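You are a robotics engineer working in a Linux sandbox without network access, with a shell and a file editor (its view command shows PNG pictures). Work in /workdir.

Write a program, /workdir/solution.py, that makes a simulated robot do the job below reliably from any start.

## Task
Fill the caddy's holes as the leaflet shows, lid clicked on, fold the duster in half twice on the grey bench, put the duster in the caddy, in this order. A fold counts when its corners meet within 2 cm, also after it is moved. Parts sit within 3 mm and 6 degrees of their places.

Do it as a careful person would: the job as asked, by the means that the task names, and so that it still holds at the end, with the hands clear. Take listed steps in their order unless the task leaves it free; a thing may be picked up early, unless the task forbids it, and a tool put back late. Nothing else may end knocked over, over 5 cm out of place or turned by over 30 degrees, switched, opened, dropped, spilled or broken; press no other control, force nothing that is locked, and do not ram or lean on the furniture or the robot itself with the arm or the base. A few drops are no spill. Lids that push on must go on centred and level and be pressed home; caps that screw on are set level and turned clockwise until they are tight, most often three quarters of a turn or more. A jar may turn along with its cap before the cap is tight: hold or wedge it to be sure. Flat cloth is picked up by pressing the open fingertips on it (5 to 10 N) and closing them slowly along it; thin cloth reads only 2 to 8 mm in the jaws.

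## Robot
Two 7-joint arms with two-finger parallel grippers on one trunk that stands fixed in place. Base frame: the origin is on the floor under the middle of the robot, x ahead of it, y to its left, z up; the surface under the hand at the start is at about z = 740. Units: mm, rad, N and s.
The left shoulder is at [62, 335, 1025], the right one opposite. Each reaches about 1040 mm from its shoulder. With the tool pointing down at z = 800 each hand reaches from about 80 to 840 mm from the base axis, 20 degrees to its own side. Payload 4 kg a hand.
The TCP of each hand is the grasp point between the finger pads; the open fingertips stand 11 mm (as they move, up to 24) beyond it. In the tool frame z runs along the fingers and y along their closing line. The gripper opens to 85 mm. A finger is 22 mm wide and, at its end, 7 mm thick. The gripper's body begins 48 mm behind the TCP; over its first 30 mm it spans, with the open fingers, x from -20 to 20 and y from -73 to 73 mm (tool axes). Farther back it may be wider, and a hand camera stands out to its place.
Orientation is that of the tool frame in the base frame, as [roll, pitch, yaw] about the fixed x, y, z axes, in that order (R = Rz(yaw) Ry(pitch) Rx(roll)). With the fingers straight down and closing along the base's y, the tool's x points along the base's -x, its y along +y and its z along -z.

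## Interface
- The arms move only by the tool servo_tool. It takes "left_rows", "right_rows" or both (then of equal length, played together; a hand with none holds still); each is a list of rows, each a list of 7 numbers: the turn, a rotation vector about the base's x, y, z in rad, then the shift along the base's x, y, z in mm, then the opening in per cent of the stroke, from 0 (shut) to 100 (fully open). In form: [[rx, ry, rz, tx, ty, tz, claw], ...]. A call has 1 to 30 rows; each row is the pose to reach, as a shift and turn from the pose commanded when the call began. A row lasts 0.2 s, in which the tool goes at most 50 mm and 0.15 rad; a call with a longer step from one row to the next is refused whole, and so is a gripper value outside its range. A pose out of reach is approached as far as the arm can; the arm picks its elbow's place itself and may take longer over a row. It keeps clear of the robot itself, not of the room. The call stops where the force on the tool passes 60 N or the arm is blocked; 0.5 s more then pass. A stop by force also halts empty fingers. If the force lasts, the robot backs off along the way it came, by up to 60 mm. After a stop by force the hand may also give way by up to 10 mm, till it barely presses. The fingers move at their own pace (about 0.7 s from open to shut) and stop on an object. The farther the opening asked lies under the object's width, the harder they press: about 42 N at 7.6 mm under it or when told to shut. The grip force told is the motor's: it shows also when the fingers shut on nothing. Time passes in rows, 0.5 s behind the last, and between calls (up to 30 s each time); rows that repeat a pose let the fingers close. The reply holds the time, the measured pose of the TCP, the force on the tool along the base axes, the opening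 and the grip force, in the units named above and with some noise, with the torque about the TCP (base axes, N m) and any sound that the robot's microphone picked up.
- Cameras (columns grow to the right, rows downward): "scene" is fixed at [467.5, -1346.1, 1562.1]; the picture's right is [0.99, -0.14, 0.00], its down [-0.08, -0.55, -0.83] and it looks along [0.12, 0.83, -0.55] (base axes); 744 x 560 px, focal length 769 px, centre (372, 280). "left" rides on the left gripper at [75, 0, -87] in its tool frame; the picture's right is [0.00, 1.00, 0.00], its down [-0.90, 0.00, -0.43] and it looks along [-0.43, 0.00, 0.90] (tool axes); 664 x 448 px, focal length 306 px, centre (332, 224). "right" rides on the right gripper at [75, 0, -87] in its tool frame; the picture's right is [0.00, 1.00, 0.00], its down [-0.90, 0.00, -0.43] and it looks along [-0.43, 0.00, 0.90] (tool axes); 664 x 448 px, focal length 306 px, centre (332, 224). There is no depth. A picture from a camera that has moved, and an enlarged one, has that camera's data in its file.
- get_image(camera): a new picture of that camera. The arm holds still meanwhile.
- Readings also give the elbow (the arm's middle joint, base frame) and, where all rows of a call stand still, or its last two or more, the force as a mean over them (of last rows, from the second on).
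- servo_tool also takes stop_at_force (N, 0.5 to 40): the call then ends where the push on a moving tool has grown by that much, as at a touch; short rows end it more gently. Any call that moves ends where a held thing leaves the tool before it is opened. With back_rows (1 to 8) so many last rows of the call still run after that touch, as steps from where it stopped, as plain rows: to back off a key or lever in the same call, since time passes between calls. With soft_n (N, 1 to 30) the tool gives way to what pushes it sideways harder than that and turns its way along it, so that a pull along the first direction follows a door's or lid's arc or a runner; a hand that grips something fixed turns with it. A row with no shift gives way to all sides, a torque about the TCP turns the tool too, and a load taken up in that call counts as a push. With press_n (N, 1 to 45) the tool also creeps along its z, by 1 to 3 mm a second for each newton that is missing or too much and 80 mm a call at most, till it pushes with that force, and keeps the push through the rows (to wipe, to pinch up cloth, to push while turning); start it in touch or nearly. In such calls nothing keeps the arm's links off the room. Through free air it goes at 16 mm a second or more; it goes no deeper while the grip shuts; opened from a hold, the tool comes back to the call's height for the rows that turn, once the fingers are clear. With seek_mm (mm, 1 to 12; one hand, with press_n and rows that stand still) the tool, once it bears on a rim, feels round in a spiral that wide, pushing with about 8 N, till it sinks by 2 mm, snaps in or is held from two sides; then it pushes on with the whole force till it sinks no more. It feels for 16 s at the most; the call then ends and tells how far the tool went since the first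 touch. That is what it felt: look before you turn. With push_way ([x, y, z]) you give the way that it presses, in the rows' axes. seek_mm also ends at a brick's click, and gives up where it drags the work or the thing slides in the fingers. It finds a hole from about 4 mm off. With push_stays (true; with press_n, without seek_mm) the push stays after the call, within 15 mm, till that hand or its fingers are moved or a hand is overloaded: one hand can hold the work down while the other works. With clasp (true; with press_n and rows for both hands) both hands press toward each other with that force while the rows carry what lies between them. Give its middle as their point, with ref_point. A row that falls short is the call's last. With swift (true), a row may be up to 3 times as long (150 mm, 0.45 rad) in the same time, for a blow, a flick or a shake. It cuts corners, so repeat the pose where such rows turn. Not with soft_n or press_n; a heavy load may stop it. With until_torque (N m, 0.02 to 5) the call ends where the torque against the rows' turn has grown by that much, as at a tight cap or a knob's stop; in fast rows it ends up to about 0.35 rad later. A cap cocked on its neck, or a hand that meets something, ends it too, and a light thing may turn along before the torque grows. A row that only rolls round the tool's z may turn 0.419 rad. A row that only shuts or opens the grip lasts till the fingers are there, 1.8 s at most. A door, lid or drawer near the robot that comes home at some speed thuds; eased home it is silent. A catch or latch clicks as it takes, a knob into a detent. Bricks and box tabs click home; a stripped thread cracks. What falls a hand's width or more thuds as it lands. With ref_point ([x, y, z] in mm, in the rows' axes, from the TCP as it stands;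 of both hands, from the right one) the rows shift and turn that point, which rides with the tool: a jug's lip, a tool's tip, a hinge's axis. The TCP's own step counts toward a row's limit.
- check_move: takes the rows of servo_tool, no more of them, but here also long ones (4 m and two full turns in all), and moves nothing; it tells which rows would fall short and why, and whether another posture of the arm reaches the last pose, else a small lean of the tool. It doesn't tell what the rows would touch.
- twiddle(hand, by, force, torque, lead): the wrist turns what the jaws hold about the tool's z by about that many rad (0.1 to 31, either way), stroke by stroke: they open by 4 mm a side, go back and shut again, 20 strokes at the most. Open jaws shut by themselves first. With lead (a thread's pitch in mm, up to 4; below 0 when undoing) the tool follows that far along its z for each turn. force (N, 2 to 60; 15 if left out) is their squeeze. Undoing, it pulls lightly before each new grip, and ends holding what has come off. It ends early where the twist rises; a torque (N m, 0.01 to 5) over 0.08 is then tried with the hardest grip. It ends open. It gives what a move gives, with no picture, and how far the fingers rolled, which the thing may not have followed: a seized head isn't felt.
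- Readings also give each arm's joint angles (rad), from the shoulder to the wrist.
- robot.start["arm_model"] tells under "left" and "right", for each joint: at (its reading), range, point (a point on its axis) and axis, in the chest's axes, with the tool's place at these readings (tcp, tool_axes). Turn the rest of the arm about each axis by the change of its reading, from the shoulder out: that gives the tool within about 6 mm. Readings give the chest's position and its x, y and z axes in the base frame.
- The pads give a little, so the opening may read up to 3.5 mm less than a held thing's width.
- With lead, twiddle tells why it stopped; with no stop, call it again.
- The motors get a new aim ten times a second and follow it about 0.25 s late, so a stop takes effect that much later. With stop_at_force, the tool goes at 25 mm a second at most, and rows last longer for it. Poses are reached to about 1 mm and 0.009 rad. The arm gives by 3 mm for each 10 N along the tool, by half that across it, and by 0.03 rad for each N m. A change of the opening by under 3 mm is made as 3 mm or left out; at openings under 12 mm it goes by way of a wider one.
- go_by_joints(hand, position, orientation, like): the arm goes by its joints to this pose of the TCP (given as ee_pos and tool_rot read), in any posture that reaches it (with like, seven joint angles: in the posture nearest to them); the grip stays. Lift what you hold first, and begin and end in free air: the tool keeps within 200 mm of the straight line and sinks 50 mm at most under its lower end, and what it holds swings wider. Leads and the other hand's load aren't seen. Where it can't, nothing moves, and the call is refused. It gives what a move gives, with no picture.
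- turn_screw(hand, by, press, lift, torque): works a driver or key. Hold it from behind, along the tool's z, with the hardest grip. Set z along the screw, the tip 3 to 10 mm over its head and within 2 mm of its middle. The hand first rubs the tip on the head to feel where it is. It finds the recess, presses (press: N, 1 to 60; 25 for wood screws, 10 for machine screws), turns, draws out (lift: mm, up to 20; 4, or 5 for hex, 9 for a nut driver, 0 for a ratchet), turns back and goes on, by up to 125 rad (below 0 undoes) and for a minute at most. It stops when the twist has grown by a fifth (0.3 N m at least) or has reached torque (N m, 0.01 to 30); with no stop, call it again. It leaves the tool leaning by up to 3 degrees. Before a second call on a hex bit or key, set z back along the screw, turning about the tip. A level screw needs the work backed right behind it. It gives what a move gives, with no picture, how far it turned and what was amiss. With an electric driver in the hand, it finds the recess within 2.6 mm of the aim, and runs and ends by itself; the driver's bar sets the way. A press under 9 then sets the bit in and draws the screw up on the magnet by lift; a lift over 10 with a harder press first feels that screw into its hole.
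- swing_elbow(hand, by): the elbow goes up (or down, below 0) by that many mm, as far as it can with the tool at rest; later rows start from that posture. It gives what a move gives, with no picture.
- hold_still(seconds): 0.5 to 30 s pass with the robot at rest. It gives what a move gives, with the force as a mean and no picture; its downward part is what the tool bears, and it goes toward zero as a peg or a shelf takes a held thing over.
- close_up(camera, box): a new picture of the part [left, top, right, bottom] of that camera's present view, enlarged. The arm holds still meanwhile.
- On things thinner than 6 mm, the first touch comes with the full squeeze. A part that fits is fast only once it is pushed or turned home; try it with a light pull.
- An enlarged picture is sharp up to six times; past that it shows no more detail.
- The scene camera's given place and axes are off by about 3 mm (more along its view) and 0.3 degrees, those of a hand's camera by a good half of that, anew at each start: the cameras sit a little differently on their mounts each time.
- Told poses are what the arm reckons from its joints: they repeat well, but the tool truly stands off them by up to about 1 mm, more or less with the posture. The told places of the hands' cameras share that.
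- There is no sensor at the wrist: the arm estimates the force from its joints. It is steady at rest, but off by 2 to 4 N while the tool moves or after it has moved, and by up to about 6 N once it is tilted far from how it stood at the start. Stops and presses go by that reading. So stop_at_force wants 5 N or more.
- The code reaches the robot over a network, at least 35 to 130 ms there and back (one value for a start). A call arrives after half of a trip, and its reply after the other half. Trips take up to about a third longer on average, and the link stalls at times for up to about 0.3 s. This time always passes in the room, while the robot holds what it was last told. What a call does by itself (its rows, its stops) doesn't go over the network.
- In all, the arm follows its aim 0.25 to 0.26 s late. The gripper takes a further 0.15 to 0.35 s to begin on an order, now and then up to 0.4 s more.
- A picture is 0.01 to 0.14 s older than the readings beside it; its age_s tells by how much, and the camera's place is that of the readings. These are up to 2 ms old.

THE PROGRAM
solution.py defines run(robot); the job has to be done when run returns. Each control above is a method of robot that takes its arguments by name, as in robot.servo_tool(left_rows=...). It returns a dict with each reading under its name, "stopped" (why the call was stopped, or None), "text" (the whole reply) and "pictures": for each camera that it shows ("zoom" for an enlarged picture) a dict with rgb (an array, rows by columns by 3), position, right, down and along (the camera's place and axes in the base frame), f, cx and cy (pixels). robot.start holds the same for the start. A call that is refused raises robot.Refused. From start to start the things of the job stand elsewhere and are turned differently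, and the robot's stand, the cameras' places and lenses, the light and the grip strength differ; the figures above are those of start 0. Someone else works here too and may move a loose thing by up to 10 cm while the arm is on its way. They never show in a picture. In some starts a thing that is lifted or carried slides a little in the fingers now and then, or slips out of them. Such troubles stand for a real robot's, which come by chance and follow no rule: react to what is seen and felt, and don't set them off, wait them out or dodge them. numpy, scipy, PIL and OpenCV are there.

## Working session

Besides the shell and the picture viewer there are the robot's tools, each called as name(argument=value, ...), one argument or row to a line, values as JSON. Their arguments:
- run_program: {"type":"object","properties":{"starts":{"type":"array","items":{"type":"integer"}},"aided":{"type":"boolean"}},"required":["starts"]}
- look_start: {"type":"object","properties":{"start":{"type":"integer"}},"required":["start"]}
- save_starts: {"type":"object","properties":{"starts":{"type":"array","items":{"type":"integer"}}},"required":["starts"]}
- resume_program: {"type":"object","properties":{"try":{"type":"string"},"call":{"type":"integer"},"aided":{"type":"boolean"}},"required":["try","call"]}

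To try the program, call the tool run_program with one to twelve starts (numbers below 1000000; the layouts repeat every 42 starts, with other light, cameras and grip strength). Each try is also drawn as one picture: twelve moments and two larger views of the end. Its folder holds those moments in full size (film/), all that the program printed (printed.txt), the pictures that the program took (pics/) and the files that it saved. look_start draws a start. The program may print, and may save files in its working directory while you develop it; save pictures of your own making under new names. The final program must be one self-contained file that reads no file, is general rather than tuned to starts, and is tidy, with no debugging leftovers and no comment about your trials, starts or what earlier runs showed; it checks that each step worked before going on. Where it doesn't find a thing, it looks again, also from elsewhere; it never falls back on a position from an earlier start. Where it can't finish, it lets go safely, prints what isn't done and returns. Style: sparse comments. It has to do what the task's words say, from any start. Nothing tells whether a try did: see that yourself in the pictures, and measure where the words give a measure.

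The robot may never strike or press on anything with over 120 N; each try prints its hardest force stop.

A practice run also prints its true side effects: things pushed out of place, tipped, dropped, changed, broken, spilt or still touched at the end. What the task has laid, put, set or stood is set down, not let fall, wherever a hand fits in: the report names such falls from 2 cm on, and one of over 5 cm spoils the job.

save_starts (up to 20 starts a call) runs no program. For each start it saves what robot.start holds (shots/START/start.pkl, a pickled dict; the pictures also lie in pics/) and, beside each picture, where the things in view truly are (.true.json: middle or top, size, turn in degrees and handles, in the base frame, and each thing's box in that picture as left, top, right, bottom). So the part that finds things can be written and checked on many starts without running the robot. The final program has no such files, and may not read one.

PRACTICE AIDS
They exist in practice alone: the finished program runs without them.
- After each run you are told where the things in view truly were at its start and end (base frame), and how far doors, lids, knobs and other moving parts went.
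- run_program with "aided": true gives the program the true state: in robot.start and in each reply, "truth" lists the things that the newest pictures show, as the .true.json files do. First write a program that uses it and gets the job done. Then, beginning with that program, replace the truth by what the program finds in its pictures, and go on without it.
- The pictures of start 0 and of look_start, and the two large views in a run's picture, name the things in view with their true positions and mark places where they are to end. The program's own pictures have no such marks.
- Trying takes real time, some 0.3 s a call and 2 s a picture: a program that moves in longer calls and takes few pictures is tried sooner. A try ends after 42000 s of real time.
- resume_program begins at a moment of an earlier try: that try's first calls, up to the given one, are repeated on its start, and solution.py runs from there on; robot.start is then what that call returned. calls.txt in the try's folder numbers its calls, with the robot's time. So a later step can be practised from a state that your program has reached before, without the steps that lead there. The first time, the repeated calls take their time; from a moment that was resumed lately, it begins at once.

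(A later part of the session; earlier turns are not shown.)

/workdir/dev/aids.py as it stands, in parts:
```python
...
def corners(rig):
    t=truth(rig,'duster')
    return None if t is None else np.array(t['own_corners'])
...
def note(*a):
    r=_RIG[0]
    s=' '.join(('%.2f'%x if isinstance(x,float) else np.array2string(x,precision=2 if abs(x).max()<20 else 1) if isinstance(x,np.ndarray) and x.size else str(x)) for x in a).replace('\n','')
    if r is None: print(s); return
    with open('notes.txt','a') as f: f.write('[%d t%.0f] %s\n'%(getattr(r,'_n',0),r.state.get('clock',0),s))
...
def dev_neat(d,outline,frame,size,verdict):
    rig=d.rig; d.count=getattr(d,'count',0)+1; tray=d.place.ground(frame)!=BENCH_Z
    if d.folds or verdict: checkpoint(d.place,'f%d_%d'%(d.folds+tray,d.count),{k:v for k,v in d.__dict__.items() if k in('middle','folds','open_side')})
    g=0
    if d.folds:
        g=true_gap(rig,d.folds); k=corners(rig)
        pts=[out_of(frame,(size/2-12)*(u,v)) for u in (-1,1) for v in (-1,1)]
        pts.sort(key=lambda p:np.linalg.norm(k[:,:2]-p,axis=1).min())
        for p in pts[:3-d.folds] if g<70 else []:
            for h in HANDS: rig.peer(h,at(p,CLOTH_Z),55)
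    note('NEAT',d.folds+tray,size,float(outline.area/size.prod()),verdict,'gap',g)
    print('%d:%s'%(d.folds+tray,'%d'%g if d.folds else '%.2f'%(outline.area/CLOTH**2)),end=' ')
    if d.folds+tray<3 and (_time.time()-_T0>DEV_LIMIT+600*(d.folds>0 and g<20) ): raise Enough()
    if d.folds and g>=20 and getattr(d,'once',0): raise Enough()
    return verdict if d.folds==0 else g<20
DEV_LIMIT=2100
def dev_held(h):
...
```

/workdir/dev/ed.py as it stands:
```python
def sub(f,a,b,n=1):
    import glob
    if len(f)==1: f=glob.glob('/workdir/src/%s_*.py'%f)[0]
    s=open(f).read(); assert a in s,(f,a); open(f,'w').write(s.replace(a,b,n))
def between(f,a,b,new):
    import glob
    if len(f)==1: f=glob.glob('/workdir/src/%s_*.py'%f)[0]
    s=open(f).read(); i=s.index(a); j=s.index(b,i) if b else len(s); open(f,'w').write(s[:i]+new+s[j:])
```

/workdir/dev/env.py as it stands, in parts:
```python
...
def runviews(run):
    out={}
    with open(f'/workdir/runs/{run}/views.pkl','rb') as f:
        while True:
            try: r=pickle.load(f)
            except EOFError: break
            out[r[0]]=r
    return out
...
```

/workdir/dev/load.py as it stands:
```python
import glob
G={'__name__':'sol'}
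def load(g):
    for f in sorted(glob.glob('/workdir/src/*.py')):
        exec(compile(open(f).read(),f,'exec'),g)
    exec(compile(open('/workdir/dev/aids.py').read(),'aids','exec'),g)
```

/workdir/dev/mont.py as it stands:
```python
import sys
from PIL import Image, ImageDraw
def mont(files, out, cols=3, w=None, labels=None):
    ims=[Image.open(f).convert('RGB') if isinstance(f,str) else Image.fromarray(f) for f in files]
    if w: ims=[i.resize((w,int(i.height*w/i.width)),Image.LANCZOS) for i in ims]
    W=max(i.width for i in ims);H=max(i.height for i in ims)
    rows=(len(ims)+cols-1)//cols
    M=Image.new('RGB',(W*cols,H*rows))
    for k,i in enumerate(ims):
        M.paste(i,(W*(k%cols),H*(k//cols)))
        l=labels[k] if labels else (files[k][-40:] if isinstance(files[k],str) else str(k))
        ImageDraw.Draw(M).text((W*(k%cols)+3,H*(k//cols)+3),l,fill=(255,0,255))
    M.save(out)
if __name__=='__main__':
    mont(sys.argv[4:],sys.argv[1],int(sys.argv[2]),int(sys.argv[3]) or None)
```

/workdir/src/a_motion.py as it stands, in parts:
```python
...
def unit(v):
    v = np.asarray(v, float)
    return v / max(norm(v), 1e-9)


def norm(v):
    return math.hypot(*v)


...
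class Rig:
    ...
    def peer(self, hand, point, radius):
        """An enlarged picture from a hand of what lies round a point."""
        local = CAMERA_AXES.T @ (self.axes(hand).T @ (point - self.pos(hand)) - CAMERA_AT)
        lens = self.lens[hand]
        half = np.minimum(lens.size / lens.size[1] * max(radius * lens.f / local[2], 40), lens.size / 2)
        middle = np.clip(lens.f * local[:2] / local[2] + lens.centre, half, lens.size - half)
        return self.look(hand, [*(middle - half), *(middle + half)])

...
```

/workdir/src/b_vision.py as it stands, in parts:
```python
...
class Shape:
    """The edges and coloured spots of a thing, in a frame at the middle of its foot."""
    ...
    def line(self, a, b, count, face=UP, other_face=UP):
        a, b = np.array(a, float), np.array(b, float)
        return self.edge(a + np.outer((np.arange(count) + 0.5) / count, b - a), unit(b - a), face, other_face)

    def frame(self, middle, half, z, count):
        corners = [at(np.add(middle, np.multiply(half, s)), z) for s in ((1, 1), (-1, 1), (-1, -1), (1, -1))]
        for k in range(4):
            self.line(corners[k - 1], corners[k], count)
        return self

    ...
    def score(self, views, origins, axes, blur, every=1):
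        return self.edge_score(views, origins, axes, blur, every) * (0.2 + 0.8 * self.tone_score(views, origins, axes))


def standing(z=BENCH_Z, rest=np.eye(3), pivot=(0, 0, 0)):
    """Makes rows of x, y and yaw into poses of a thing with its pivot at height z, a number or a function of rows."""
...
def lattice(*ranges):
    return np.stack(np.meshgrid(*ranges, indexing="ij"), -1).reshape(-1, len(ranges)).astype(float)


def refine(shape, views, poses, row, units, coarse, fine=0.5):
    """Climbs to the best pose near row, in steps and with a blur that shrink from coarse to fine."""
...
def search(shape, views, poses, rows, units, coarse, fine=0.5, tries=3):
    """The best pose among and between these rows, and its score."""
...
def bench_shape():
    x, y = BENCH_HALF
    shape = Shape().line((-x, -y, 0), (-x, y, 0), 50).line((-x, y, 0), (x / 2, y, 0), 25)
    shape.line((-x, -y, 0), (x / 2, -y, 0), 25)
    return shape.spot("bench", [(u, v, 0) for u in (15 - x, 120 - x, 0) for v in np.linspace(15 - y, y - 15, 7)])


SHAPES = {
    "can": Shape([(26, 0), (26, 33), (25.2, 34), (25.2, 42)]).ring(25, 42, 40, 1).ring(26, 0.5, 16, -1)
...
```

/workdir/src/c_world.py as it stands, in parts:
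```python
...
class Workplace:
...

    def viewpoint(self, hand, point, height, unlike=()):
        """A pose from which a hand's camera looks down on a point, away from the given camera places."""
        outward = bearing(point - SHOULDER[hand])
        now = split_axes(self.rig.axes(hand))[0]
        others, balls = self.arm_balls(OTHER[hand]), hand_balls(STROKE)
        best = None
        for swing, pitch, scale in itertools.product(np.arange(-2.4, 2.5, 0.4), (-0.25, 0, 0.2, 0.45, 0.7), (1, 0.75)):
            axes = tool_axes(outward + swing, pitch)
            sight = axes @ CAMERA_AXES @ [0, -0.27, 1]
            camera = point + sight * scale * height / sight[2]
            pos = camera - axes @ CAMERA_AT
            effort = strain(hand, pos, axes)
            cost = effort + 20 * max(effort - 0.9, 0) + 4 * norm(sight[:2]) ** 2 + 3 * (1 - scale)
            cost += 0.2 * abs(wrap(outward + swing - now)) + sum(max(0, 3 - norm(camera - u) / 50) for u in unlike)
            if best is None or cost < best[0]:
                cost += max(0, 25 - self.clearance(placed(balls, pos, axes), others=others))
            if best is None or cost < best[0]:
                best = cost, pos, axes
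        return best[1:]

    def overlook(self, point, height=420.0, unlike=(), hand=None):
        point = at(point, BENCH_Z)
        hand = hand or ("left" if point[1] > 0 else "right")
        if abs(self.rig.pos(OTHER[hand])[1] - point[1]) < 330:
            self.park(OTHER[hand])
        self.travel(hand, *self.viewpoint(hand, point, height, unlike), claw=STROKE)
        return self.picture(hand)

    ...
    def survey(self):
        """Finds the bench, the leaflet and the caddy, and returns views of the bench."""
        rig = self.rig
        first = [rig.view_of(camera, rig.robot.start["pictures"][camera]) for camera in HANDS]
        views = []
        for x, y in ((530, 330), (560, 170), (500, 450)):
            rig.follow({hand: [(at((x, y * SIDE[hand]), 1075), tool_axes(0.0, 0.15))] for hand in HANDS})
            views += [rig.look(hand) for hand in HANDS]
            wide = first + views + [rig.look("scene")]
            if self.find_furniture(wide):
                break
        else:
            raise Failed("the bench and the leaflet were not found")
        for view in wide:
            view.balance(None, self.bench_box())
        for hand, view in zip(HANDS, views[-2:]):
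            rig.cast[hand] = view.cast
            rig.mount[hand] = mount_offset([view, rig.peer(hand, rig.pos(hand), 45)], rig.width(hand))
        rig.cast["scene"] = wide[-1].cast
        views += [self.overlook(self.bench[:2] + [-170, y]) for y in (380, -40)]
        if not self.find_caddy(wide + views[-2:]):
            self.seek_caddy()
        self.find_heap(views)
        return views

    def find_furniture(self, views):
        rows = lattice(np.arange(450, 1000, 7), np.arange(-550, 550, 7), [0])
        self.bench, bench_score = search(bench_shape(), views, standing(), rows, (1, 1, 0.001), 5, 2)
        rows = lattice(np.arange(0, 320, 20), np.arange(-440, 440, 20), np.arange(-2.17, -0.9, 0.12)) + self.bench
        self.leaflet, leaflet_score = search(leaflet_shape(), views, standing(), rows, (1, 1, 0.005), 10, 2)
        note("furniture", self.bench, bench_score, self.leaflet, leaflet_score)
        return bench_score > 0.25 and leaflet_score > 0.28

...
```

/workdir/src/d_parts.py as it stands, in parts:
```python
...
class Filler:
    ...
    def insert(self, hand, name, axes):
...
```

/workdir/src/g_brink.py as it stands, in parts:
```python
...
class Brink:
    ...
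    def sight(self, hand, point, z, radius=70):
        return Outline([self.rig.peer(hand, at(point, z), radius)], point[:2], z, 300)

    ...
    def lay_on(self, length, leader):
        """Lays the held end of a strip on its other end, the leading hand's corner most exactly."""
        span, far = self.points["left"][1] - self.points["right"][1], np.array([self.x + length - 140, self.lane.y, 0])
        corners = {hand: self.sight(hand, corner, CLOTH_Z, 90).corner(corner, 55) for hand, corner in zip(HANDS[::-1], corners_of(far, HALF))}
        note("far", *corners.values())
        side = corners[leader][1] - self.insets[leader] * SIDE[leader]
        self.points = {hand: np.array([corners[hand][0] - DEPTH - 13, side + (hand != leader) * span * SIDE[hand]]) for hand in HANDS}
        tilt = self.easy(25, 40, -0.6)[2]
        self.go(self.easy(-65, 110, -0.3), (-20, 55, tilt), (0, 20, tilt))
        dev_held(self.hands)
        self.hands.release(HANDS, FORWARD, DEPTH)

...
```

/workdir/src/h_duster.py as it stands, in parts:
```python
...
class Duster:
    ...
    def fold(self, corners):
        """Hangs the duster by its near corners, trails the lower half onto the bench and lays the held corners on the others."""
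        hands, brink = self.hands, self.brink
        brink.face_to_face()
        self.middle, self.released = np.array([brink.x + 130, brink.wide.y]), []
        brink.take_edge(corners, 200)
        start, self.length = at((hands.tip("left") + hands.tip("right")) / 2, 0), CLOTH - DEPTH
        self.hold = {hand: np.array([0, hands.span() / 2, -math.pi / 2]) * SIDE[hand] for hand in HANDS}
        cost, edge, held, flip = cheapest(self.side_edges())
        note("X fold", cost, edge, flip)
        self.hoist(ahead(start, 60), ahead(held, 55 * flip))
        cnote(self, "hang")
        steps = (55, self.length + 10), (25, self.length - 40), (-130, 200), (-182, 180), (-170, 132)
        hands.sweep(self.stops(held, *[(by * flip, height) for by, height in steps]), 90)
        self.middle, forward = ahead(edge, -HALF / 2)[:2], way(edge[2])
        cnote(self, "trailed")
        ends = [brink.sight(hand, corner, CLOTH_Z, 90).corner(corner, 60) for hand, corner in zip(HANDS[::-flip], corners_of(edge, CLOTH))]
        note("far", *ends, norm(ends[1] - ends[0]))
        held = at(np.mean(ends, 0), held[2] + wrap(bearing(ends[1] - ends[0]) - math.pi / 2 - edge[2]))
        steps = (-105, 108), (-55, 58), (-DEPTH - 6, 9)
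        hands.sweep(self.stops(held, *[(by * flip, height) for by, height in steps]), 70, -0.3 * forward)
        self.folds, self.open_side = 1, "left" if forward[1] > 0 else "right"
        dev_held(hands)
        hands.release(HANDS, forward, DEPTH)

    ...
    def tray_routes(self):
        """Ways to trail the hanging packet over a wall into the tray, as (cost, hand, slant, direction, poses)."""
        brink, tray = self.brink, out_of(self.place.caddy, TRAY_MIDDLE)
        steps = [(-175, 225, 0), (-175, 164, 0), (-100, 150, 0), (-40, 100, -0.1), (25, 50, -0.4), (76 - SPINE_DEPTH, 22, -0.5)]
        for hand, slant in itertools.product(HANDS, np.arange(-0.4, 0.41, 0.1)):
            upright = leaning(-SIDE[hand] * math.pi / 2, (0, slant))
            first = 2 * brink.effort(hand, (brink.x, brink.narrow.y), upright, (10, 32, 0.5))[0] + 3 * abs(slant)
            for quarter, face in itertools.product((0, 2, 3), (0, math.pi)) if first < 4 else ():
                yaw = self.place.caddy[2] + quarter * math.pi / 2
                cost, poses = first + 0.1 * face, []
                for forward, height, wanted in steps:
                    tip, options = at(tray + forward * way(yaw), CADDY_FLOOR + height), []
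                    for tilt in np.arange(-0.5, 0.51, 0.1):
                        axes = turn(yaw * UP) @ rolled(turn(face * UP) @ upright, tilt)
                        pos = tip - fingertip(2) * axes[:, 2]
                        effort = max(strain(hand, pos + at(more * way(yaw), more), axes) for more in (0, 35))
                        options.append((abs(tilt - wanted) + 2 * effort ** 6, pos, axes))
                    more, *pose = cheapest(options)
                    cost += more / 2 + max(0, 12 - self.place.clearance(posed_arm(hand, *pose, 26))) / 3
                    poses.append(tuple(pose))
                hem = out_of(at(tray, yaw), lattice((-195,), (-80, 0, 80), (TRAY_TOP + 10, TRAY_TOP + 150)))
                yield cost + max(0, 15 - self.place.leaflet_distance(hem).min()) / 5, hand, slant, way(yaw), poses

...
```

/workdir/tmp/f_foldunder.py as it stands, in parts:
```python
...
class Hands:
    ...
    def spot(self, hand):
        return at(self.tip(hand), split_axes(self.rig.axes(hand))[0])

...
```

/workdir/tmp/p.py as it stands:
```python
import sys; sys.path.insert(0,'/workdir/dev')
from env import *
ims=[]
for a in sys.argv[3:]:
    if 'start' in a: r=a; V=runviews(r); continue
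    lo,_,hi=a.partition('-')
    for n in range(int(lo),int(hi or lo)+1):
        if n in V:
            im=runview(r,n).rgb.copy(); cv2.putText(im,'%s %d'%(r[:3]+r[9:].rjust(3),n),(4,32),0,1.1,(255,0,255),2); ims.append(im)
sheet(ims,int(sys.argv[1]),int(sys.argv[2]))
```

```bash
cd /workdir && cat tmp/t2.py && python3 tmp/t2.py 076 && python3 tmp/t2.py 07[1-5]; cat tmp/nz.py; cat tmp/m1.py; cat dev/mock.py
```

```text
import sys,re,glob,json,numpy as np
np.set_printoptions(precision=0,suppress=True)
def K(l): return np.array(json.loads(re.search(r'\[\[.*?\]\]',l).group(0)),float)
def S(a): return str(np.round(a).astype(int).tolist()).replace(' ','')
for d in sorted(sum((glob.glob('/workdir/runs/%s*'%a) for a in sys.argv[1:]),[])):
    out=[]; order=None; st=0
    for l in open(d+'/notes.txt'):
        if '] X fold' in l: yaw=float(re.findall(r'[-\d.]+',l.split('[')[2])[2]); f=np.array([np.cos(yaw),np.sin(yaw)]); side=np.sign(f[1]); a=np.array([f[1],-f[0]])*side; st=1
        if '] high' in l: k=K(l); top=np.argsort(-k[:,2])[:2]
        if '] LOOK 1' in l and st==1:
            k=K(l); top1=sorted(top,key=lambda i:k[i,0]); bot=sorted(set(range(4))-set(top),key=lambda i:k[i,0]); st=2
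            out.append('\n F1(over,far) '+S([[(k[t]-k[b])[:2]@f,(k[t]-k[b])[:2]@a] for t,b in zip(top1,bot)]))
            order=[bot[1],top1[1],top1[0],bot[0]]
        if '] LOOK 2' in l and st==2: k=K(l)[order]; out.append('F2(over,out) '+S((k[1:]-k[0])[:,:2]*[1,side])); st=3
        if '] drawn' in l and st==3: k=K(l)[order]; out.append('\n  drawn '+S((k[1:]-k[0])[:,:2]*[1,side]))
        if '] X stow' in l: v=[float(x) for x in re.findall(r'[-\d.]+',l.split('[')[2])]; dv=np.array(v[:2]); face=v[2]*(1 if 'left' in l else -1); st=4
        if '] hang' in l and st==4: k=K(l)[order]; out.append('hang(x,out,z) '+S((k[1:]-k[0])*[1,side,1]))
        if '] LOOK 2' in l and st==4:
            k=K(l)[order]; o=np.array([-dv[1],dv[0]])*side*np.sign(face); out.append('tray face%+d side%+d '%(np.sign(face),side)+S(np.c_[-(k[1:]-k[0])[:,:2]@dv,(k[1:]-k[0])[:,:2]@o])); st=0
    print(d[14:],' '.join(out))
076_start0 
 F1(over,far) [[2,-1],[-14,0]] F2(over,out) [[2,-13],[3,2],[-4,-2]] 
  drawn [[1,-13],[0,-4],[-9,-7]] hang(x,out,z) [[2,-9,-1],[9,0,0],[25,-6,6]] tray face-1 side+1 [[0,10],[-1,2],[-8,5]]
076_start12 
 F1(over,far) [[-6,-2],[-6,-3]] F2(over,out) [[-3,-7],[4,-9],[-11,-2]] 
  drawn [[-3,-7],[6,-10],[-7,-4]] hang(x,out,z) [[1,-13,-9],[11,-6,-10],[26,-8,-4]] tray face-1 side-1 [[7,10],[7,6],[-4,5]]
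076_start16 
076_start3 
076_start4 
 F1(over,far) [[-8,1],[-7,-3]] F2(over,out) [[-7,-2],[6,-11],[-5,-4]] 
  drawn [[-6,-1],[2,-10],[-15,-2]] hang(x,out,z) [[14,13,1],[31,10,3],[69,4,33]] tray face-1 side+1 [[6,10],[5,13],[-64,11]]
076_start7 
 F1(over,far) [[-4,5],[-1,0]] F2(over,out) [[0,-1],[2,-6],[-4,0]] 
  drawn [[0,-1],[-1,-6],[-8,3]] hang(x,out,z) [[16,3,0],[23,-4,0],[23,4,5]] tray face-1 side-1 [[-5,-5],[-5,-3],[-14,-14]]
071_start0 
071_start15 
 F1(over,far) [[3,33],[-50,7]]
071_start21 
 F1(over,far) [[-33,9],[27,-39]]
071_start3 
071_start4 
071_start7 
 F1(over,far) [[3,2],[-1,1]]
072_start21 
 F1(over,far) [[3,-1],[-5,5]] F2(over,out) [[1,0],[15,-8],[2,-12]] 
  drawn [[1,-1],[13,-7],[1,-10]] hang(x,out,z) [[12,5,-7],[15,11,-8],[18,-4,-5]] tray face+1 side-1 [[26,-54],[29,-56],[24,-53]]
073_start4 
 F1(over,far) [[-2,8],[11,-8]]
074_start4 
075_start4 
# corner zooms of NEAT events: cols w runs...
import sys,re; sys.path.insert(0,'/workdir/dev')
from env import *
def events(pats):
    for d in sorted(sum((glob.glob('/workdir/runs/%s*'%a) for a in pats),[])):
        run=d[14:]; last=None
        for l in open(d+'/notes.txt'):
            if '] LOOK' in l: last=int(l[1:].split()[0])
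            m=re.search(r'\[(\d+) .*NEAT ([123]) .*gap ([\d.]+)',l)
            if m: yield run,last,int(m[1]),int(m[2]),float(m[3])
def kof(v): return np.array([t for t in v.state['truth'] if t['name']=='duster'][0]['own_corners'])
if __name__=='__main__':
    ims=[]
    for run,a,b,st,g in events(sys.argv[4:]):
        if str(st) not in sys.argv[3]: continue
        for n in range(a+1,b+1):
            if n not in runviews(run): continue
            v=runview(run,n); k=kof(v); c=k[np.linalg.norm(v.project(k)-v.size/2,axis=1).argmin()]
            s=np.linspace(35,-35,350); P=c+np.dstack([*np.meshgrid(s,s,indexing='ij'),np.zeros((350,350))])
            im=cv2.remap(v.log[...,:2].mean(2),v.project(P).astype(np.float32),None,cv2.INTER_CUBIC); y=cv2.remap(v.yellow().astype(np.float32),v.project(P).astype(np.float32),None,1)>.5
            im=np.dstack([np.clip(170+(im-np.median(im[y]))*600,0,255).astype(np.uint8)]*3)
            for q in k:
                q=v.on_level(v.project(q),c[2]); cv2.circle(im,(int(175-5*(q[1]-c[1])),int(175-5*(q[0]-c[0]))),2,(255,0,0),-1)
            cv2.putText(im,'%s %d s%d g%d'%(run[9:],n,st,g),(4,22),0,0.7,(255,0,255),2); ims.append(im)
    sheet(ims,int(sys.argv[1]),int(sys.argv[2]))
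import sys; sys.path.insert(0,'/workdir/dev')
from mock import *
import time
env.dev_held=lambda *a:None
BX=[0]
class FO:
    def __init__(s,p): s.points=np.array([[BX[0]-24,p[1]+k] for k in range(-60,60,4)])
    def corner(s,c,w): return c[:2]
def one(s):
    t0=time.time(); p,d=setup(s); stage='lay'; t1=time.time()-t0; b=d.brink; r=p.rig.robot; W=[]
    BX[0]=b.x; b.sight=lambda h,p,*a:FO(p)
    def nx(): W.append(r.worst); r.worst=0; d.hands.go({hand: d.lookout(hand, d.middle) for hand in HANDS}, STROKE)
    try:
        o=outline_of(rect(d.square,156,156)); d.middle=d.square[:2]; nx(); d.lay_out(o); stage='fold1'; nx()
        d.fold(d.near_corners(o)); stage='fold2'; nx()
        d.fold_again({h:d.middle+[-156,78*SIDE[h]] for h in HANDS},312); stage='stow'; nx()
        d.stow(np.array([b.x+100,b.narrow.y,0]),156); stage='ok'; nx()
    except Failed as e: stage+=' '+str(e)+' '+' | '.join([l for l in LOG if 'FAULT' in l or 'ROUTE' in l][-2:])
    X=[l[7:] for l in LOG if l.startswith('X')][:1]
    L=lambda l:'%.1f y%d t%.2f s%s'%(l.cost,l.y,l.tilt,','.join('%.2f'%a[1,2] for a in l.upright.values()))
    return '%d E%d W %s N %s %s %s w%s %.0fs'%(s,b.x,L(b.wide),L(b.narrow),X,stage,np.array(W[1:]),t1)+''.join('@  '+l for l in LOG if l.startswith('HARD') and len(sys.argv)>1)
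if __name__=='__main__':
    import multiprocessing as mp
    for r in mp.Pool(2).imap(one,[int(a) for a in sys.argv[1:]] or range(42)): print('\n'.join(' '.join(l.split())[:260] for l in r.split('@')))
import os; os.environ['OPENBLAS_NUM_THREADS']='1'
import sys; sys.path.insert(0,'/workdir/dev')
import env
from env import *
LOG=[]
def _note(*a): LOG.append(' '.join('%.2f'%x if isinstance(x,float) else str(x) for x in a))
env.note=_note; env.cnote=env.zoom_scene=env.tipinfo=lambda *a:None
Rig.call=env._call0
class Mock:
    class Refused(Exception): pass
    def __init__(s):
        s.j={h:plain_posture(h,*PARK[h]) for h in HANDS}; s.w={h:85. for h in HANDS}; s.t=0; s.start=s.state(); s.worst=0; s.gap=999
    def state(s):
        d={'stopped':None,'clock':s.t,'text':''}
        for h in HANDS:
            _,_,p,R=chain(h,s.j[h]); d.update({h+'_ee_pos':p,h+'_tool_rot':Rotation.from_matrix(R).as_euler('xyz'),h+'_width':s.w[h],h+'_ft_force':[0,0,0],h+'_joint angles':s.j[h]})
        u=unit(d['right_ee_pos']-d['left_ee_pos']); d['left_ft_force']=3*u; d['right_ft_force']=-3*u
        return d
    def servo_tool(s,**a):
        for h in HANDS:
            if h+'_rows' in a:
                _,_,p,R=chain(h,s.j[h]); rows=np.array(a[h+'_rows']); n=len(rows)
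                assert np.linalg.norm(np.diff(np.r_[np.zeros((1,3)),rows[:,3:6]],axis=0),axis=1).max()<=50
                js=rehearse(h,s.j[h],[(p+r[3:6],turn(r[:3])@R) for r in rows]); s.j[h]=js[-1]; s.w[h]=max(2,rows[-1,6]*.85); w,k=max((joint_strain(np.r_[j[:5],max(abs(j[5]),.3),j[6]]),k) for k,j in enumerate(js)); s.worst=max(s.worst,w)
                mast=min(np.linalg.norm(forearm_balls(h,j)[:,:2],axis=1).min() for j in js); sing=min(abs(j[5]) for j in js)
                if w>1.35 or mast<93 or sing<0.12:
                    import traceback; st=[f'{f.name}:{f.lineno}' for f in traceback.extract_stack() if 'g_brink' in f.filename or 'h_duster' in f.filename][-2:]
                    LOG.append(f'HARD {h[0]} {w:.1f} m{mast:.0f} s{sing:.2f} {k}/{n} {js[k]} '+' '.join(st))
        s.t+=.5+.2*n
        return s.state()
    def swing_elbow(s,hand,by): s.j[hand]=plain_posture(hand,*chain(hand,s.j[hand])[2:]); return s.state()
    def go_by_joints(s,hand,like,**k): s.j[hand]=np.array(like); return s.state()
def outline_of(poly):
    o=Outline.__new__(Outline); P=np.array(list(poly)+[poly[0]],float)[:,:2]
    if cv2.contourArea(P.astype(np.float32),True)<0: P=P[::-1]
    run=np.r_[0,np.cumsum(np.linalg.norm(np.diff(P,axis=0),axis=1))]
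    o.points=np.stack([np.interp(np.arange(0,run[-1],2),run,a) for a in P.T],1)
    m=cv2.moments(o.points.astype(np.float32)); o.area=m['m00']; o.middle=np.array([m['m10'],m['m01']])/o.area; o.whole=True
    def tip(i):
        (_,b,_),(_,a,_)=o.arm(i,-4,-44),o.arm(i,4,44); ang=(bearing(b)-bearing(a))%(2*math.pi)
        return Tip(o.points[i],bearing(-a-b),ang,1+2*abs(ang-math.pi/2),i)
    o.tip=tip
    return o
def rect(f,a,b): return out_of(f,[(a,b),(-a,b),(-a,-b),(a,-b)])
def setup(s):
    p=layout(s); p.rig=Rig(Mock()); p.heap=np.array(p.box)[:,:2]; d=Duster(p); p.heap=np.zeros((0,2)); LOG.clear(); p.seek_caddy=lambda:None; return p,d
```

```bash
cd /workdir && cp -r src tmp/src_076 && python3 - <<'E'
import sys; sys.path.insert(0,'dev')
from ed import *
sub('b','''SHAPES = {''','''def bench_end_shape(side):
    x, y = BENCH_HALF
    shape = Shape().line((-x, side * (y - 3), 0), (x / 2, side * (y - 3), 0), 25)
    return shape.spot("bench", lattice(np.arange(20 - x, 0, 40), [side * (y - 20)], [0]))


SHAPES = {''')
sub('c','''        self.bench, bench_score = search(bench_shape(), views, standing(), rows, (1, 1, 0.001), 5, 2)
''','''        x = search(bench_shape(), views, standing(), rows, (1, 1, 0), 5, 2)[0][0]
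        rows = lattice([x], np.arange(-550, 550, 1.5), [0])
        ends = np.prod([bench_end_shape(side).score(hand_views, *standing()(rows), 2.5) for side in (1, -1)], 0) ** 0.5
        self.bench, bench_score = refine(bench_shape(), views, standing(), rows[ends.argmax()], (1, 1, 0.001), 3, 2)
''')
sub('c','''    def find_furniture(self, views):
''','''    def find_furniture(self, hand_views, scene_view):
        views = hand_views + [scene_view]
''')
sub('c','self.find_furniture(wide)','self.find_furniture(wide[:-1], wide[-1])')
sub('c','note("furniture", self.bench, bench_score,','note("furniture", self.bench, bench_score, ends.max(),')
sub('c','return bench_score > 0.25 and leaflet_score > 0.28','return min(bench_score, ends.max()) > 0.25 and leaflet_score > 0.28')
sub('c','def viewpoint(self, hand, point, height, unlike=()):','def viewpoint(self, hand, point, height, unlike, slant):')
sub('c','looks down on a point, away from','looks down on a point at a slant, away from')
sub('c','4 * norm(sight[:2]) ** 2','(4 + 20 * norm(slant)) * norm(sight[:2] - slant) ** 2')
sub('c','def overlook(self, point, height=420.0, unlike=(), hand=None):','def overlook(self, point, height=420.0, unlike=(), hand=None, slant=(0, 0)):')
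sub('c','self.viewpoint(hand, point, height, unlike)','self.viewpoint(hand, point, height, unlike, slant)')
sub('h','steps = [(-175, 225, 0), (-175, 164, 0), (-100, 150, 0), (-40, 100, -0.1), (25, 50, -0.4), (76 - SPINE_DEPTH, 22, -0.5)]',
 'steps = [(-215, 225, 0), (-215, 164, 0), (-170, 105, -0.1), (-125, 60, -0.3), (-95, 52, -0.4), (25, 45, -0.5), (76 - SPINE_DEPTH, 22, -0.5)]')
sub('h','lattice((-195,), (-80, 0, 80)','lattice((-235,), (-80, 0, 80)')
sub('h','(-DEPTH - 6, 9)','(-DEPTH - 3, 9)')
sub('g','corners[hand][0] - DEPTH - 13, side','corners[hand][0] - DEPTH - 11, side')
sub('g','side = corners[leader][1] - self.insets[leader] * SIDE[leader]','side = corners[leader][1] - (self.insets[leader] - 3) * SIDE[leader]')
sub('dev/aids.py','''            for h in HANDS: rig.peer(h,at(p,CLOTH_Z),55)
''','''            for h in HANDS: rig.peer(h,at(p,CLOTH_Z),55)
        for p in pts[:3-d.folds] if g<90 else []:
            h='left' if p[1]>0 else 'right'
            try:
                d.place.overlook(p,230,(),h,0.55*unit(frame[:2]-p)); rig.peer(h,at(p,CLOTH_Z),55); note('INSPECT',d.folds+tray,p,frame,size,g)
            except Failed as e: note('INSPECT failed',e)
''')
E
python3 tmp/m1.py | cut -c1-200 | awk '{print $1,$2,$(NF-7),$(NF-6),$(NF-5),$(NF-4),$(NF-3),$(NF-2),$(NF-1)}' | grep -v " ok " ; echo done; grep -n "stow\|CHECKP" runs/076_start4/notes.txt runs/072_start21/notes.txt runs/076_start{0,7,12}/notes.txt
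```

```text
done
runs/076_start4/notes.txt:56:[116 t208] CHECKPOINT filled
runs/076_start4/notes.txt:74:[154 t294] CHECKPOINT f0_3
runs/076_start4/notes.txt:87:[186 t366] CHECKPOINT f1_4
runs/076_start4/notes.txt:97:[221 t450] CHECKPOINT f2_5
runs/076_start4/notes.txt:101:[244 t513] X stow 1.05 right -0.00 [-0.95  0.32] 0.88
runs/076_start4/notes.txt:106:[265 t575] CHECKPOINT f3_6
runs/076_start4/notes.txt:151:[363 t822] CHECKPOINT f0_12
runs/072_start21/notes.txt:5:[209 t402] CHECKPOINT f0_1
runs/072_start21/notes.txt:18:[240 t472] CHECKPOINT f1_2
runs/072_start21/notes.txt:24:[257 t500] CHECKPOINT f1_3
runs/072_start21/notes.txt:34:[292 t587] CHECKPOINT f2_4
runs/072_start21/notes.txt:38:[315 t654] X stow 0.52 right -0.00 [0.83 0.55] -1.00
runs/072_start21/notes.txt:43:[336 t709] CHECKPOINT f3_5
runs/076_start0/notes.txt:48:[101 t171] CHECKPOINT filled
runs/076_start0/notes.txt:66:[139 t253] CHECKPOINT f0_3
runs/076_start0/notes.txt:79:[171 t322] CHECKPOINT f1_4
runs/076_start0/notes.txt:89:[206 t406] CHECKPOINT f2_5
runs/076_start0/notes.txt:93:[229 t470] X stow 0.28 right -0.00 [ 0.29 -0.96] 1.00
runs/076_start0/notes.txt:98:[250 t526] CHECKPOINT f3_6
runs/076_start7/notes.txt:56:[120 t209] CHECKPOINT filled
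runs/076_start7/notes.txt:75:[158 t296] CHECKPOINT f0_3
runs/076_start7/notes.txt:89:[190 t363] CHECKPOINT f1_4
runs/076_start7/notes.txt:99:[225 t444] CHECKPOINT f2_5
runs/076_start7/notes.txt:103:[248 t508] X stow 0.77 right 0.10 [-0.96 -0.29] 1.00
runs/076_start7/notes.txt:108:[269 t565] CHECKPOINT f3_6
runs/076_start12/notes.txt:48:[101 t165] CHECKPOINT filled
runs/076_start12/notes.txt:95:[201 t398] CHECKPOINT f0_7
runs/076_start12/notes.txt:109:[232 t464] CHECKPOINT f1_8
runs/076_start12/notes.txt:119:[267 t540] CHECKPOINT f2_9
runs/076_start12/notes.txt:123:[290 t600] X stow 0.61 right -0.00 [0.99 0.16] 1.00
runs/076_start12/notes.txt:128:[311 t653] CHECKPOINT f3_10
```

resume_program(
  try="076_start4",
  call=221,
  aided=true,
)

```text
start 4: the program ran to its end; ended at 591 s after 60 calls; force stops 0; side effects: none; picture: runs/077_start4/film.png
truly, at the start (base frame, mm): wooden caddy middle [634.0, -503.0, 757.0], turned -108.0 degrees; blue polish can middle [481.0, -99.0, 761.0], turned 99.0 degrees; white lime stick middle [486.0, 37.0, 768.0], turned 179.0 degrees; red rouge bar middle [405.0, -40.0, 771.0], turned 70.0 degrees; dabbing brush middle [422.0, -107.0, 781.0], turned 86.0 degrees; can lid middle [472.0, 186.0, 745.0], turned -57.0 degrees; duster middle [658.0, 51.0, 763.0], its own corners [[698.0, 135.0, 741.0], [663.0, 59.0, 741.0], [596.0, -84.0, 741.0], [603.0, 71.0, 749.0]], 19% lying open; grey bench top [725.0, -180.0, 740.0], turned -90.0 degrees; caddy top [674.0, -516.0, 746.0], turned -108.0 degrees; leaflet middle [853.0, -110.0, 873.0], turned -94.0 degrees
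truly, at the end (base frame, mm): wooden caddy middle [634.0, -502.0, 757.0], turned -109.0 degrees; blue polish can middle [552.0, -396.0, 767.0], turned 83.0 degrees; white lime stick middle [530.0, -458.0, 774.0], turned -98.0 degrees; red rouge bar middle [513.0, -505.0, 777.0], turned -109.0 degrees; dabbing brush middle [498.0, -549.0, 787.0], turned -63.0 degrees; can lid middle [552.0, -396.0, 786.0], turned -30.0 degrees; duster middle [676.0, -523.0, 750.0], its own corners [[706.0, -620.0, 748.0], [709.0, -617.0, 755.0], [729.0, -615.0, 747.0], [705.0, -620.0, 747.0]], 28% lying open; grey bench top [725.0, -180.0, 740.0], turned -90.0 degrees; caddy top [674.0, -516.0, 746.0], turned -109.0 degrees
2:15 3:24
```

```bash
cd /workdir && cut -c1-220 runs/077_start4/notes.txt; grep -n "servo" runs/077_start4/trace.txt | sed -n '22,34p' | sed 's/ F\[.*\] C/ C/' | cut -c1-230; python3 tmp/p.py 3 520 077_start4 229-232 258-262 276-281
```

```text
[221 t450] restored /workdir/runs/076_start4/cp_f2_5.pkl
[226 t453] LOOK 2 area 0.25 [[530, 68, 743], [519, 75, 747], [524, 79, 741], [517, 77, 742]] sides [15, 13, 8, 7] open 0.26 top 765.00 w 85.10 85.10
[226 t453] box [159.  160.8] 0.96
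[226 t453] CHECKPOINT f2_1
[232 t460] INSPECT 2 [516.5  68.4] [454.1  -4.7   0.1] [159.  160.8] 15.84
[232 t460] NEAT 2 [159.  160.8] 0.96 True gap 15.84
[234 t462] caddy [ 634.  -501.4    4.4] 0.53
[250 t506] drawn [[501, 70, 743], [486, 78, 744], [499, 82, 741], [493, 80, 742]] sides [12, 17, 13, 6] open 0.27 top 761.00 w 4.00 3.60
[253 t527] X stow 1.24 right -0.00 [0.33 0.94] -0.88
[260 t547] scooped [2.6]
[261 t551] hang [[475, 67, 817], [478, 65, 823], [462, 73, 822], [462, 68, 817]] sides [13, 7, 17, 7] open 0.07 top 983.00 w 85.10 2.30
[275 t582] LOOK 2 area 0.26 [[706, -620, 748], [709, -617, 755], [729, -615, 747], [705, -620, 747]] sides [1, 8, 21, 24] open 0.28 top 771.00 w 85.10 85.10
[275 t582] box [169.8 157.8] 0.93
[275 t582] CHECKPOINT f3_2
[281 t591] INSPECT 3 [ 714.4 -613.3] [ 675.6 -522.3   -0.4] [169.8 157.8] 24.52
[281 t591] NEAT 3 [169.8 157.8] 0.93 False gap 24.52
37:258 t537.4 (890s) servo_tool {'right_rows': 6} r [386.8  -0.  737.1] hd90 lean[29.  0.] w85.1 F[-2.7  0.  -0.3] J[ 0.8  0.9 -0.4  2.1  1.7  0.7 -1. ]  C[[501, 70, 743], [486, 78, 744], [499, 82, 741], [493, 80, 742]] 
38:259 t540.4 (898s) servo_tool {'right_rows': 12} r [408.1   0.5 799.7] hd90 lean[29. -0.] w85.1 F[-0.8  1.6 -1. ] J[ 0.7  0.7 -0.5  2.   1.4  0.7 -0.7]  C[[502, 70, 743], [488, 78, 743], [499, 82, 741], [493, 80, 742]] 
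39:260 t547.2 (924s) servo_tool {'right_rows': 28} r [371.   -0.5 793.8] hd90 lean[29. -0.] w2.6 F[-0.9  0.1 -0.4] J[ 0.8  0.7 -0.5  2.1  1.5  0.8 -0.9]  C[[502, 70, 743], [488, 78, 745], [499, 82, 741], [493, 80, 742]] 
40:261 t550.7 (942s) servo_tool {'right_rows': 14} r [464.7   0.6 990.2] hd90 lean[ 0. -0.] w2.3 F[-0.4  1.5 -0.8] J[ 0.2  0.7 -0.9  1.3  0.6  1.4  0.5]  C[[475, 67, 817], [478, 65, 823], [462, 73, 822], [462, 68, 817]] 
44:265 t558.8 (980s) servo_tool {'right_rows': 26} r [ 607.6 -708.   991.8] hd-19 lean[ -9. -27.] w2.3 F[-2.   2.1  1.5] J[-0.2  0.9  0.4  0.8  0.2  1.4  0.1]  C[[664, -754, 822], [661, -760, 831], [676, -738, 826], [667, -740, 82
45:266 t565.4 (1015s) servo_tool {'right_rows': 30} r [ 683.3 -487.9  814.3] hd-19 lean[ -7. -21.] w2.3 F[-1.9 -0.3  0.6] J[ 0.1  1.1  0.4  0.9  0.   1.3 -0.2]  C[[703, -637, 760], [706, -636, 760], [725, -635, 747], [701, -637, 7
46:267 t566.9 (1024s) servo_tool {'right_rows': 4} r [ 692.6 -460.9  792.4] hd-19 lean[ -6. -16.] w2.3 F[-1.7  1.2  1.3] J[ 0.1  1.1  0.3  0.9 -0.   1.2 -0.2]  C[[706, -621, 748], [709, -618, 755], [729, -616, 747], [704, -621, 74
47:268 t571.5 (1036s) servo_tool {'right_rows': 17} r [ 704.2 -426.7  872.3] hd-19 lean[ -6. -16.] w26.4 F[-1.   1.3  0.1] J[ 0.1  1.1  0.3  0.7 -0.   1.5 -0.2]  C[[706, -620, 748], [709, -617, 755], [729, -615, 747], [705, -620, 
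48:269 t573.2 (1037s) servo_tool {'right_rows': 6} r [ 622.4 -387.5 1020.2] hd-19 lean[ -6. -16.] w26.4 F[-1.   1.2  0. ] J[ 0.2  0.7  0.4  0.9  0.1  1.6 -0.2]  C[[706, -620, 748], [709, -617, 755], [729, -615, 747], [705, -620, 7
50:271 t581.6 (1043s) servo_tool {'left_rows': 23, 'right_rows': 23} l [ 535.5 -283.7 1074.9] hd-22 lean[ 23. -33.] w85.1 F[-1.4 -0.2  0.7] J[ 0.8  0.7 -0.1  1.   0.   0.7 -0.5] r [ 569.6 -617.6 1083. ] hd-18 lean[19. 15.] w85.1 F
57:278 t588.4 (1050s) servo_tool {'left_rows': 23} l [386.1 508.9 948.9] hd0 lean[-0. -0.] w85.1 F[-0.6  0.1  0. ] J[-0.3  0.3  0.2  1.9 -0.1  1.   0.6]  C[[706, -620, 748], [709, -617, 755], [729, -615, 747], [705, -620, 747]] 
58:279 t590.8 (1051s) servo_tool {'right_rows': 9} r [ 691.5 -590.6  882.7] hd-46 lean[-0. -0.] w85.1 F[-1.8  0.6  1.8] J[-0.3  1.1  0.4  0.6 -0.3  1.5 -0.3]  C[[706, -620, 748], [709, -617, 755], [729, -615, 747], [705, -620, 747
```

View /workdir/tmp/a.png

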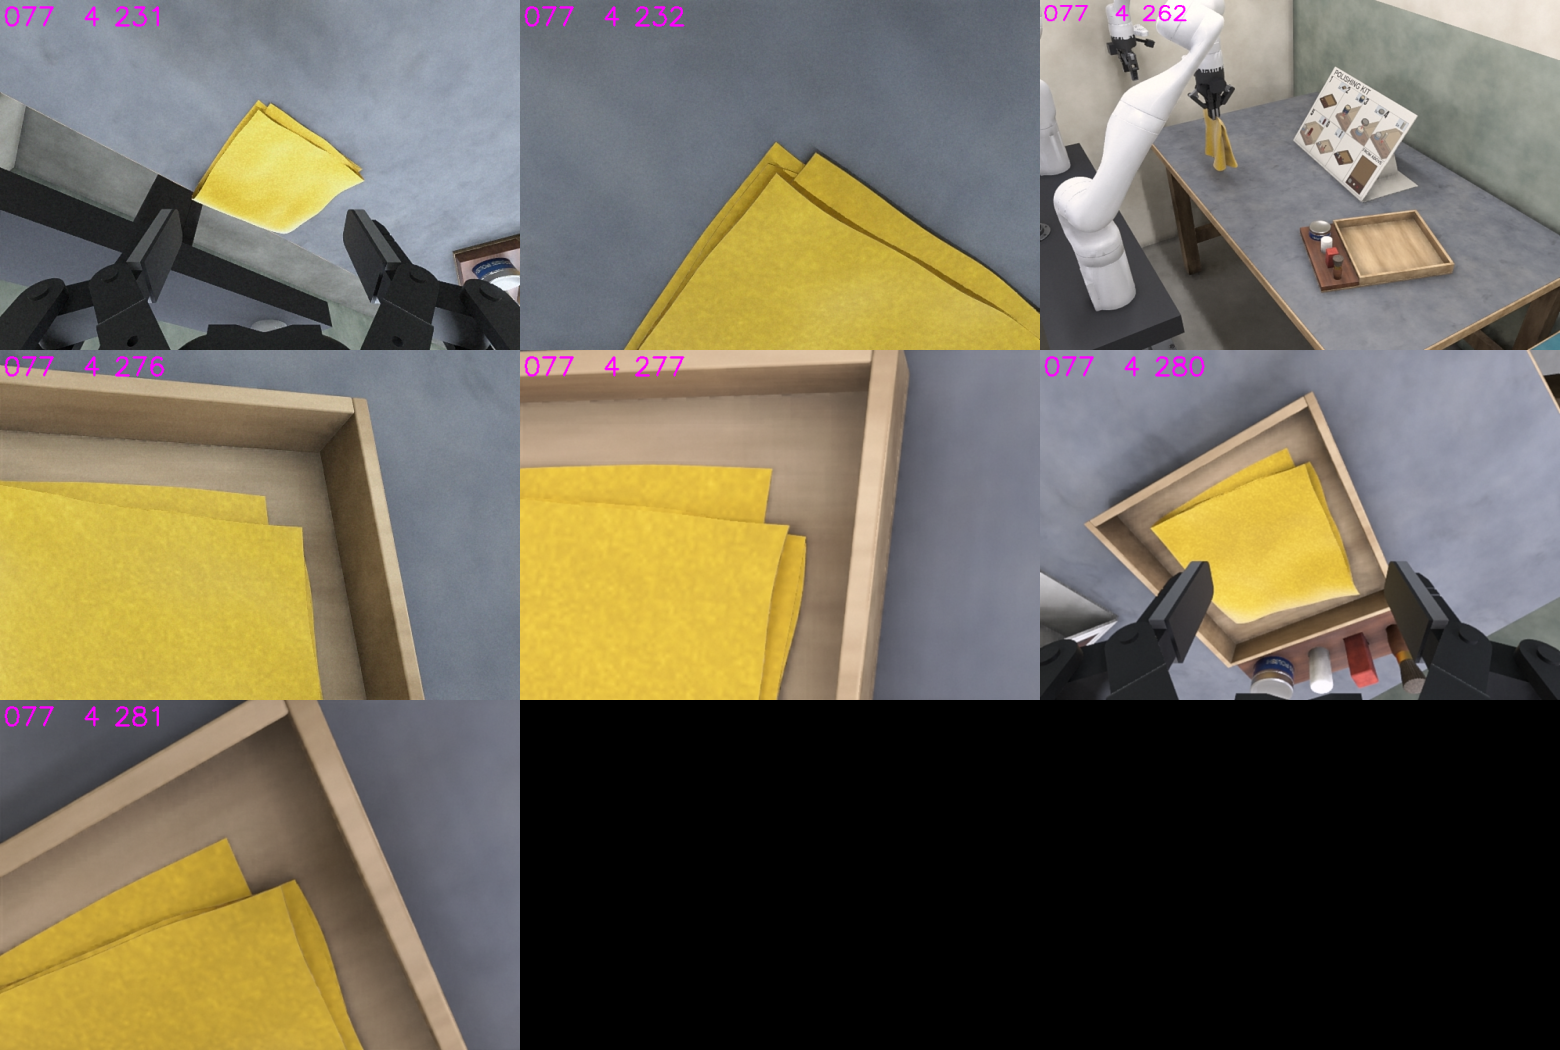

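```bash
cd /workdir && cat runs/036_start21/solution.py | tail -40; python3 - <<'E'
import sys; sys.path.insert(0,'/workdir/dev')
from env import *
print([(n,r[1]) for n,r in runviews('036_start21').items()])
E
python3 tmp/p.py 4 400 036_start21 220-270
```

```text
import os; os.environ['OPENBLAS_NUM_THREADS']='1'
import sys; sys.path.insert(0,'/workdir/dev')
import load; load.load(globals())
def run(robot):
    place=restore(robot); d=Duster(place); d.middle,line=place.extra; h,rig=d.hands,d.rig
    rig._sv=View(__import__('pickle').load(open('/workdir/shots/%d/start.pkl'%(startno()%42),'rb'))['pictures']['scene'])
    def P(tag): print(tag,rig.width('left'),rig.width('right'),str(corners(rig).astype(int).tolist()).replace(' ',''))
    def Z(p,r=110): zoom_scene(rig,p,r); P('z')
    def pose(xy,z,head,pitch,w=3): return tip_pose(at(xy,740+z),tool_axes(head,pitch),w)
    e=expno(); away=(np.array([170.,-760,950]),tool_axes(-0.8))
    hands=h; k='right'
    c=np.array([593.,-2,-math.pi/4]); hands.opening=84; depth=26
    hands.go({'left':PARK['left'],**hands.over({k:(c[:2]+15*way(c[2]),tool_axes(c[2]))},60)},hands.opening)
    s=d.sight_corner(k,c); print(s)
    hands.touch({k:(s[:2]-depth*way(s[2]),tool_axes(s[2]))},9)
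    hands.shut({k:-4*way(s[2])},9); P('pl')
    sp=hands.spot(k)
    hands.sweep([(60,{k:sp-at(15*way(sp[2]),0)})]); Z([560,25,780],100)
    tray=out_of(place.caddy,TRAY_MIDDLE[:2]); a=math.radians(-12)
    def stop(u,z): return z,{k:at(tray+u*way(a),a)}
    hands.sweep([(200,{k:sp-at(90*way(sp[2]),0)}),(300,{k:sp-at(90*way(sp[2]),0)}),stop(-90,300)]); Z(at(tray,900),170)
    hands.sweep([stop(-90,200),stop(-40,165),stop(60,45),stop(80,14)],90); Z(at(tray,760),130)
    rig.jaws({k:40},4); hands.lift([k]); Z(at(tray,760),130)
    place.overlook(tray,300); rig.peer(k,at(tray,750),130); P('end')
[(221, 'right'), (227, 'scene'), (230, 'scene'), (232, 'scene'), (235, 'scene'), (237, 'right'), (238, 'right')]
```

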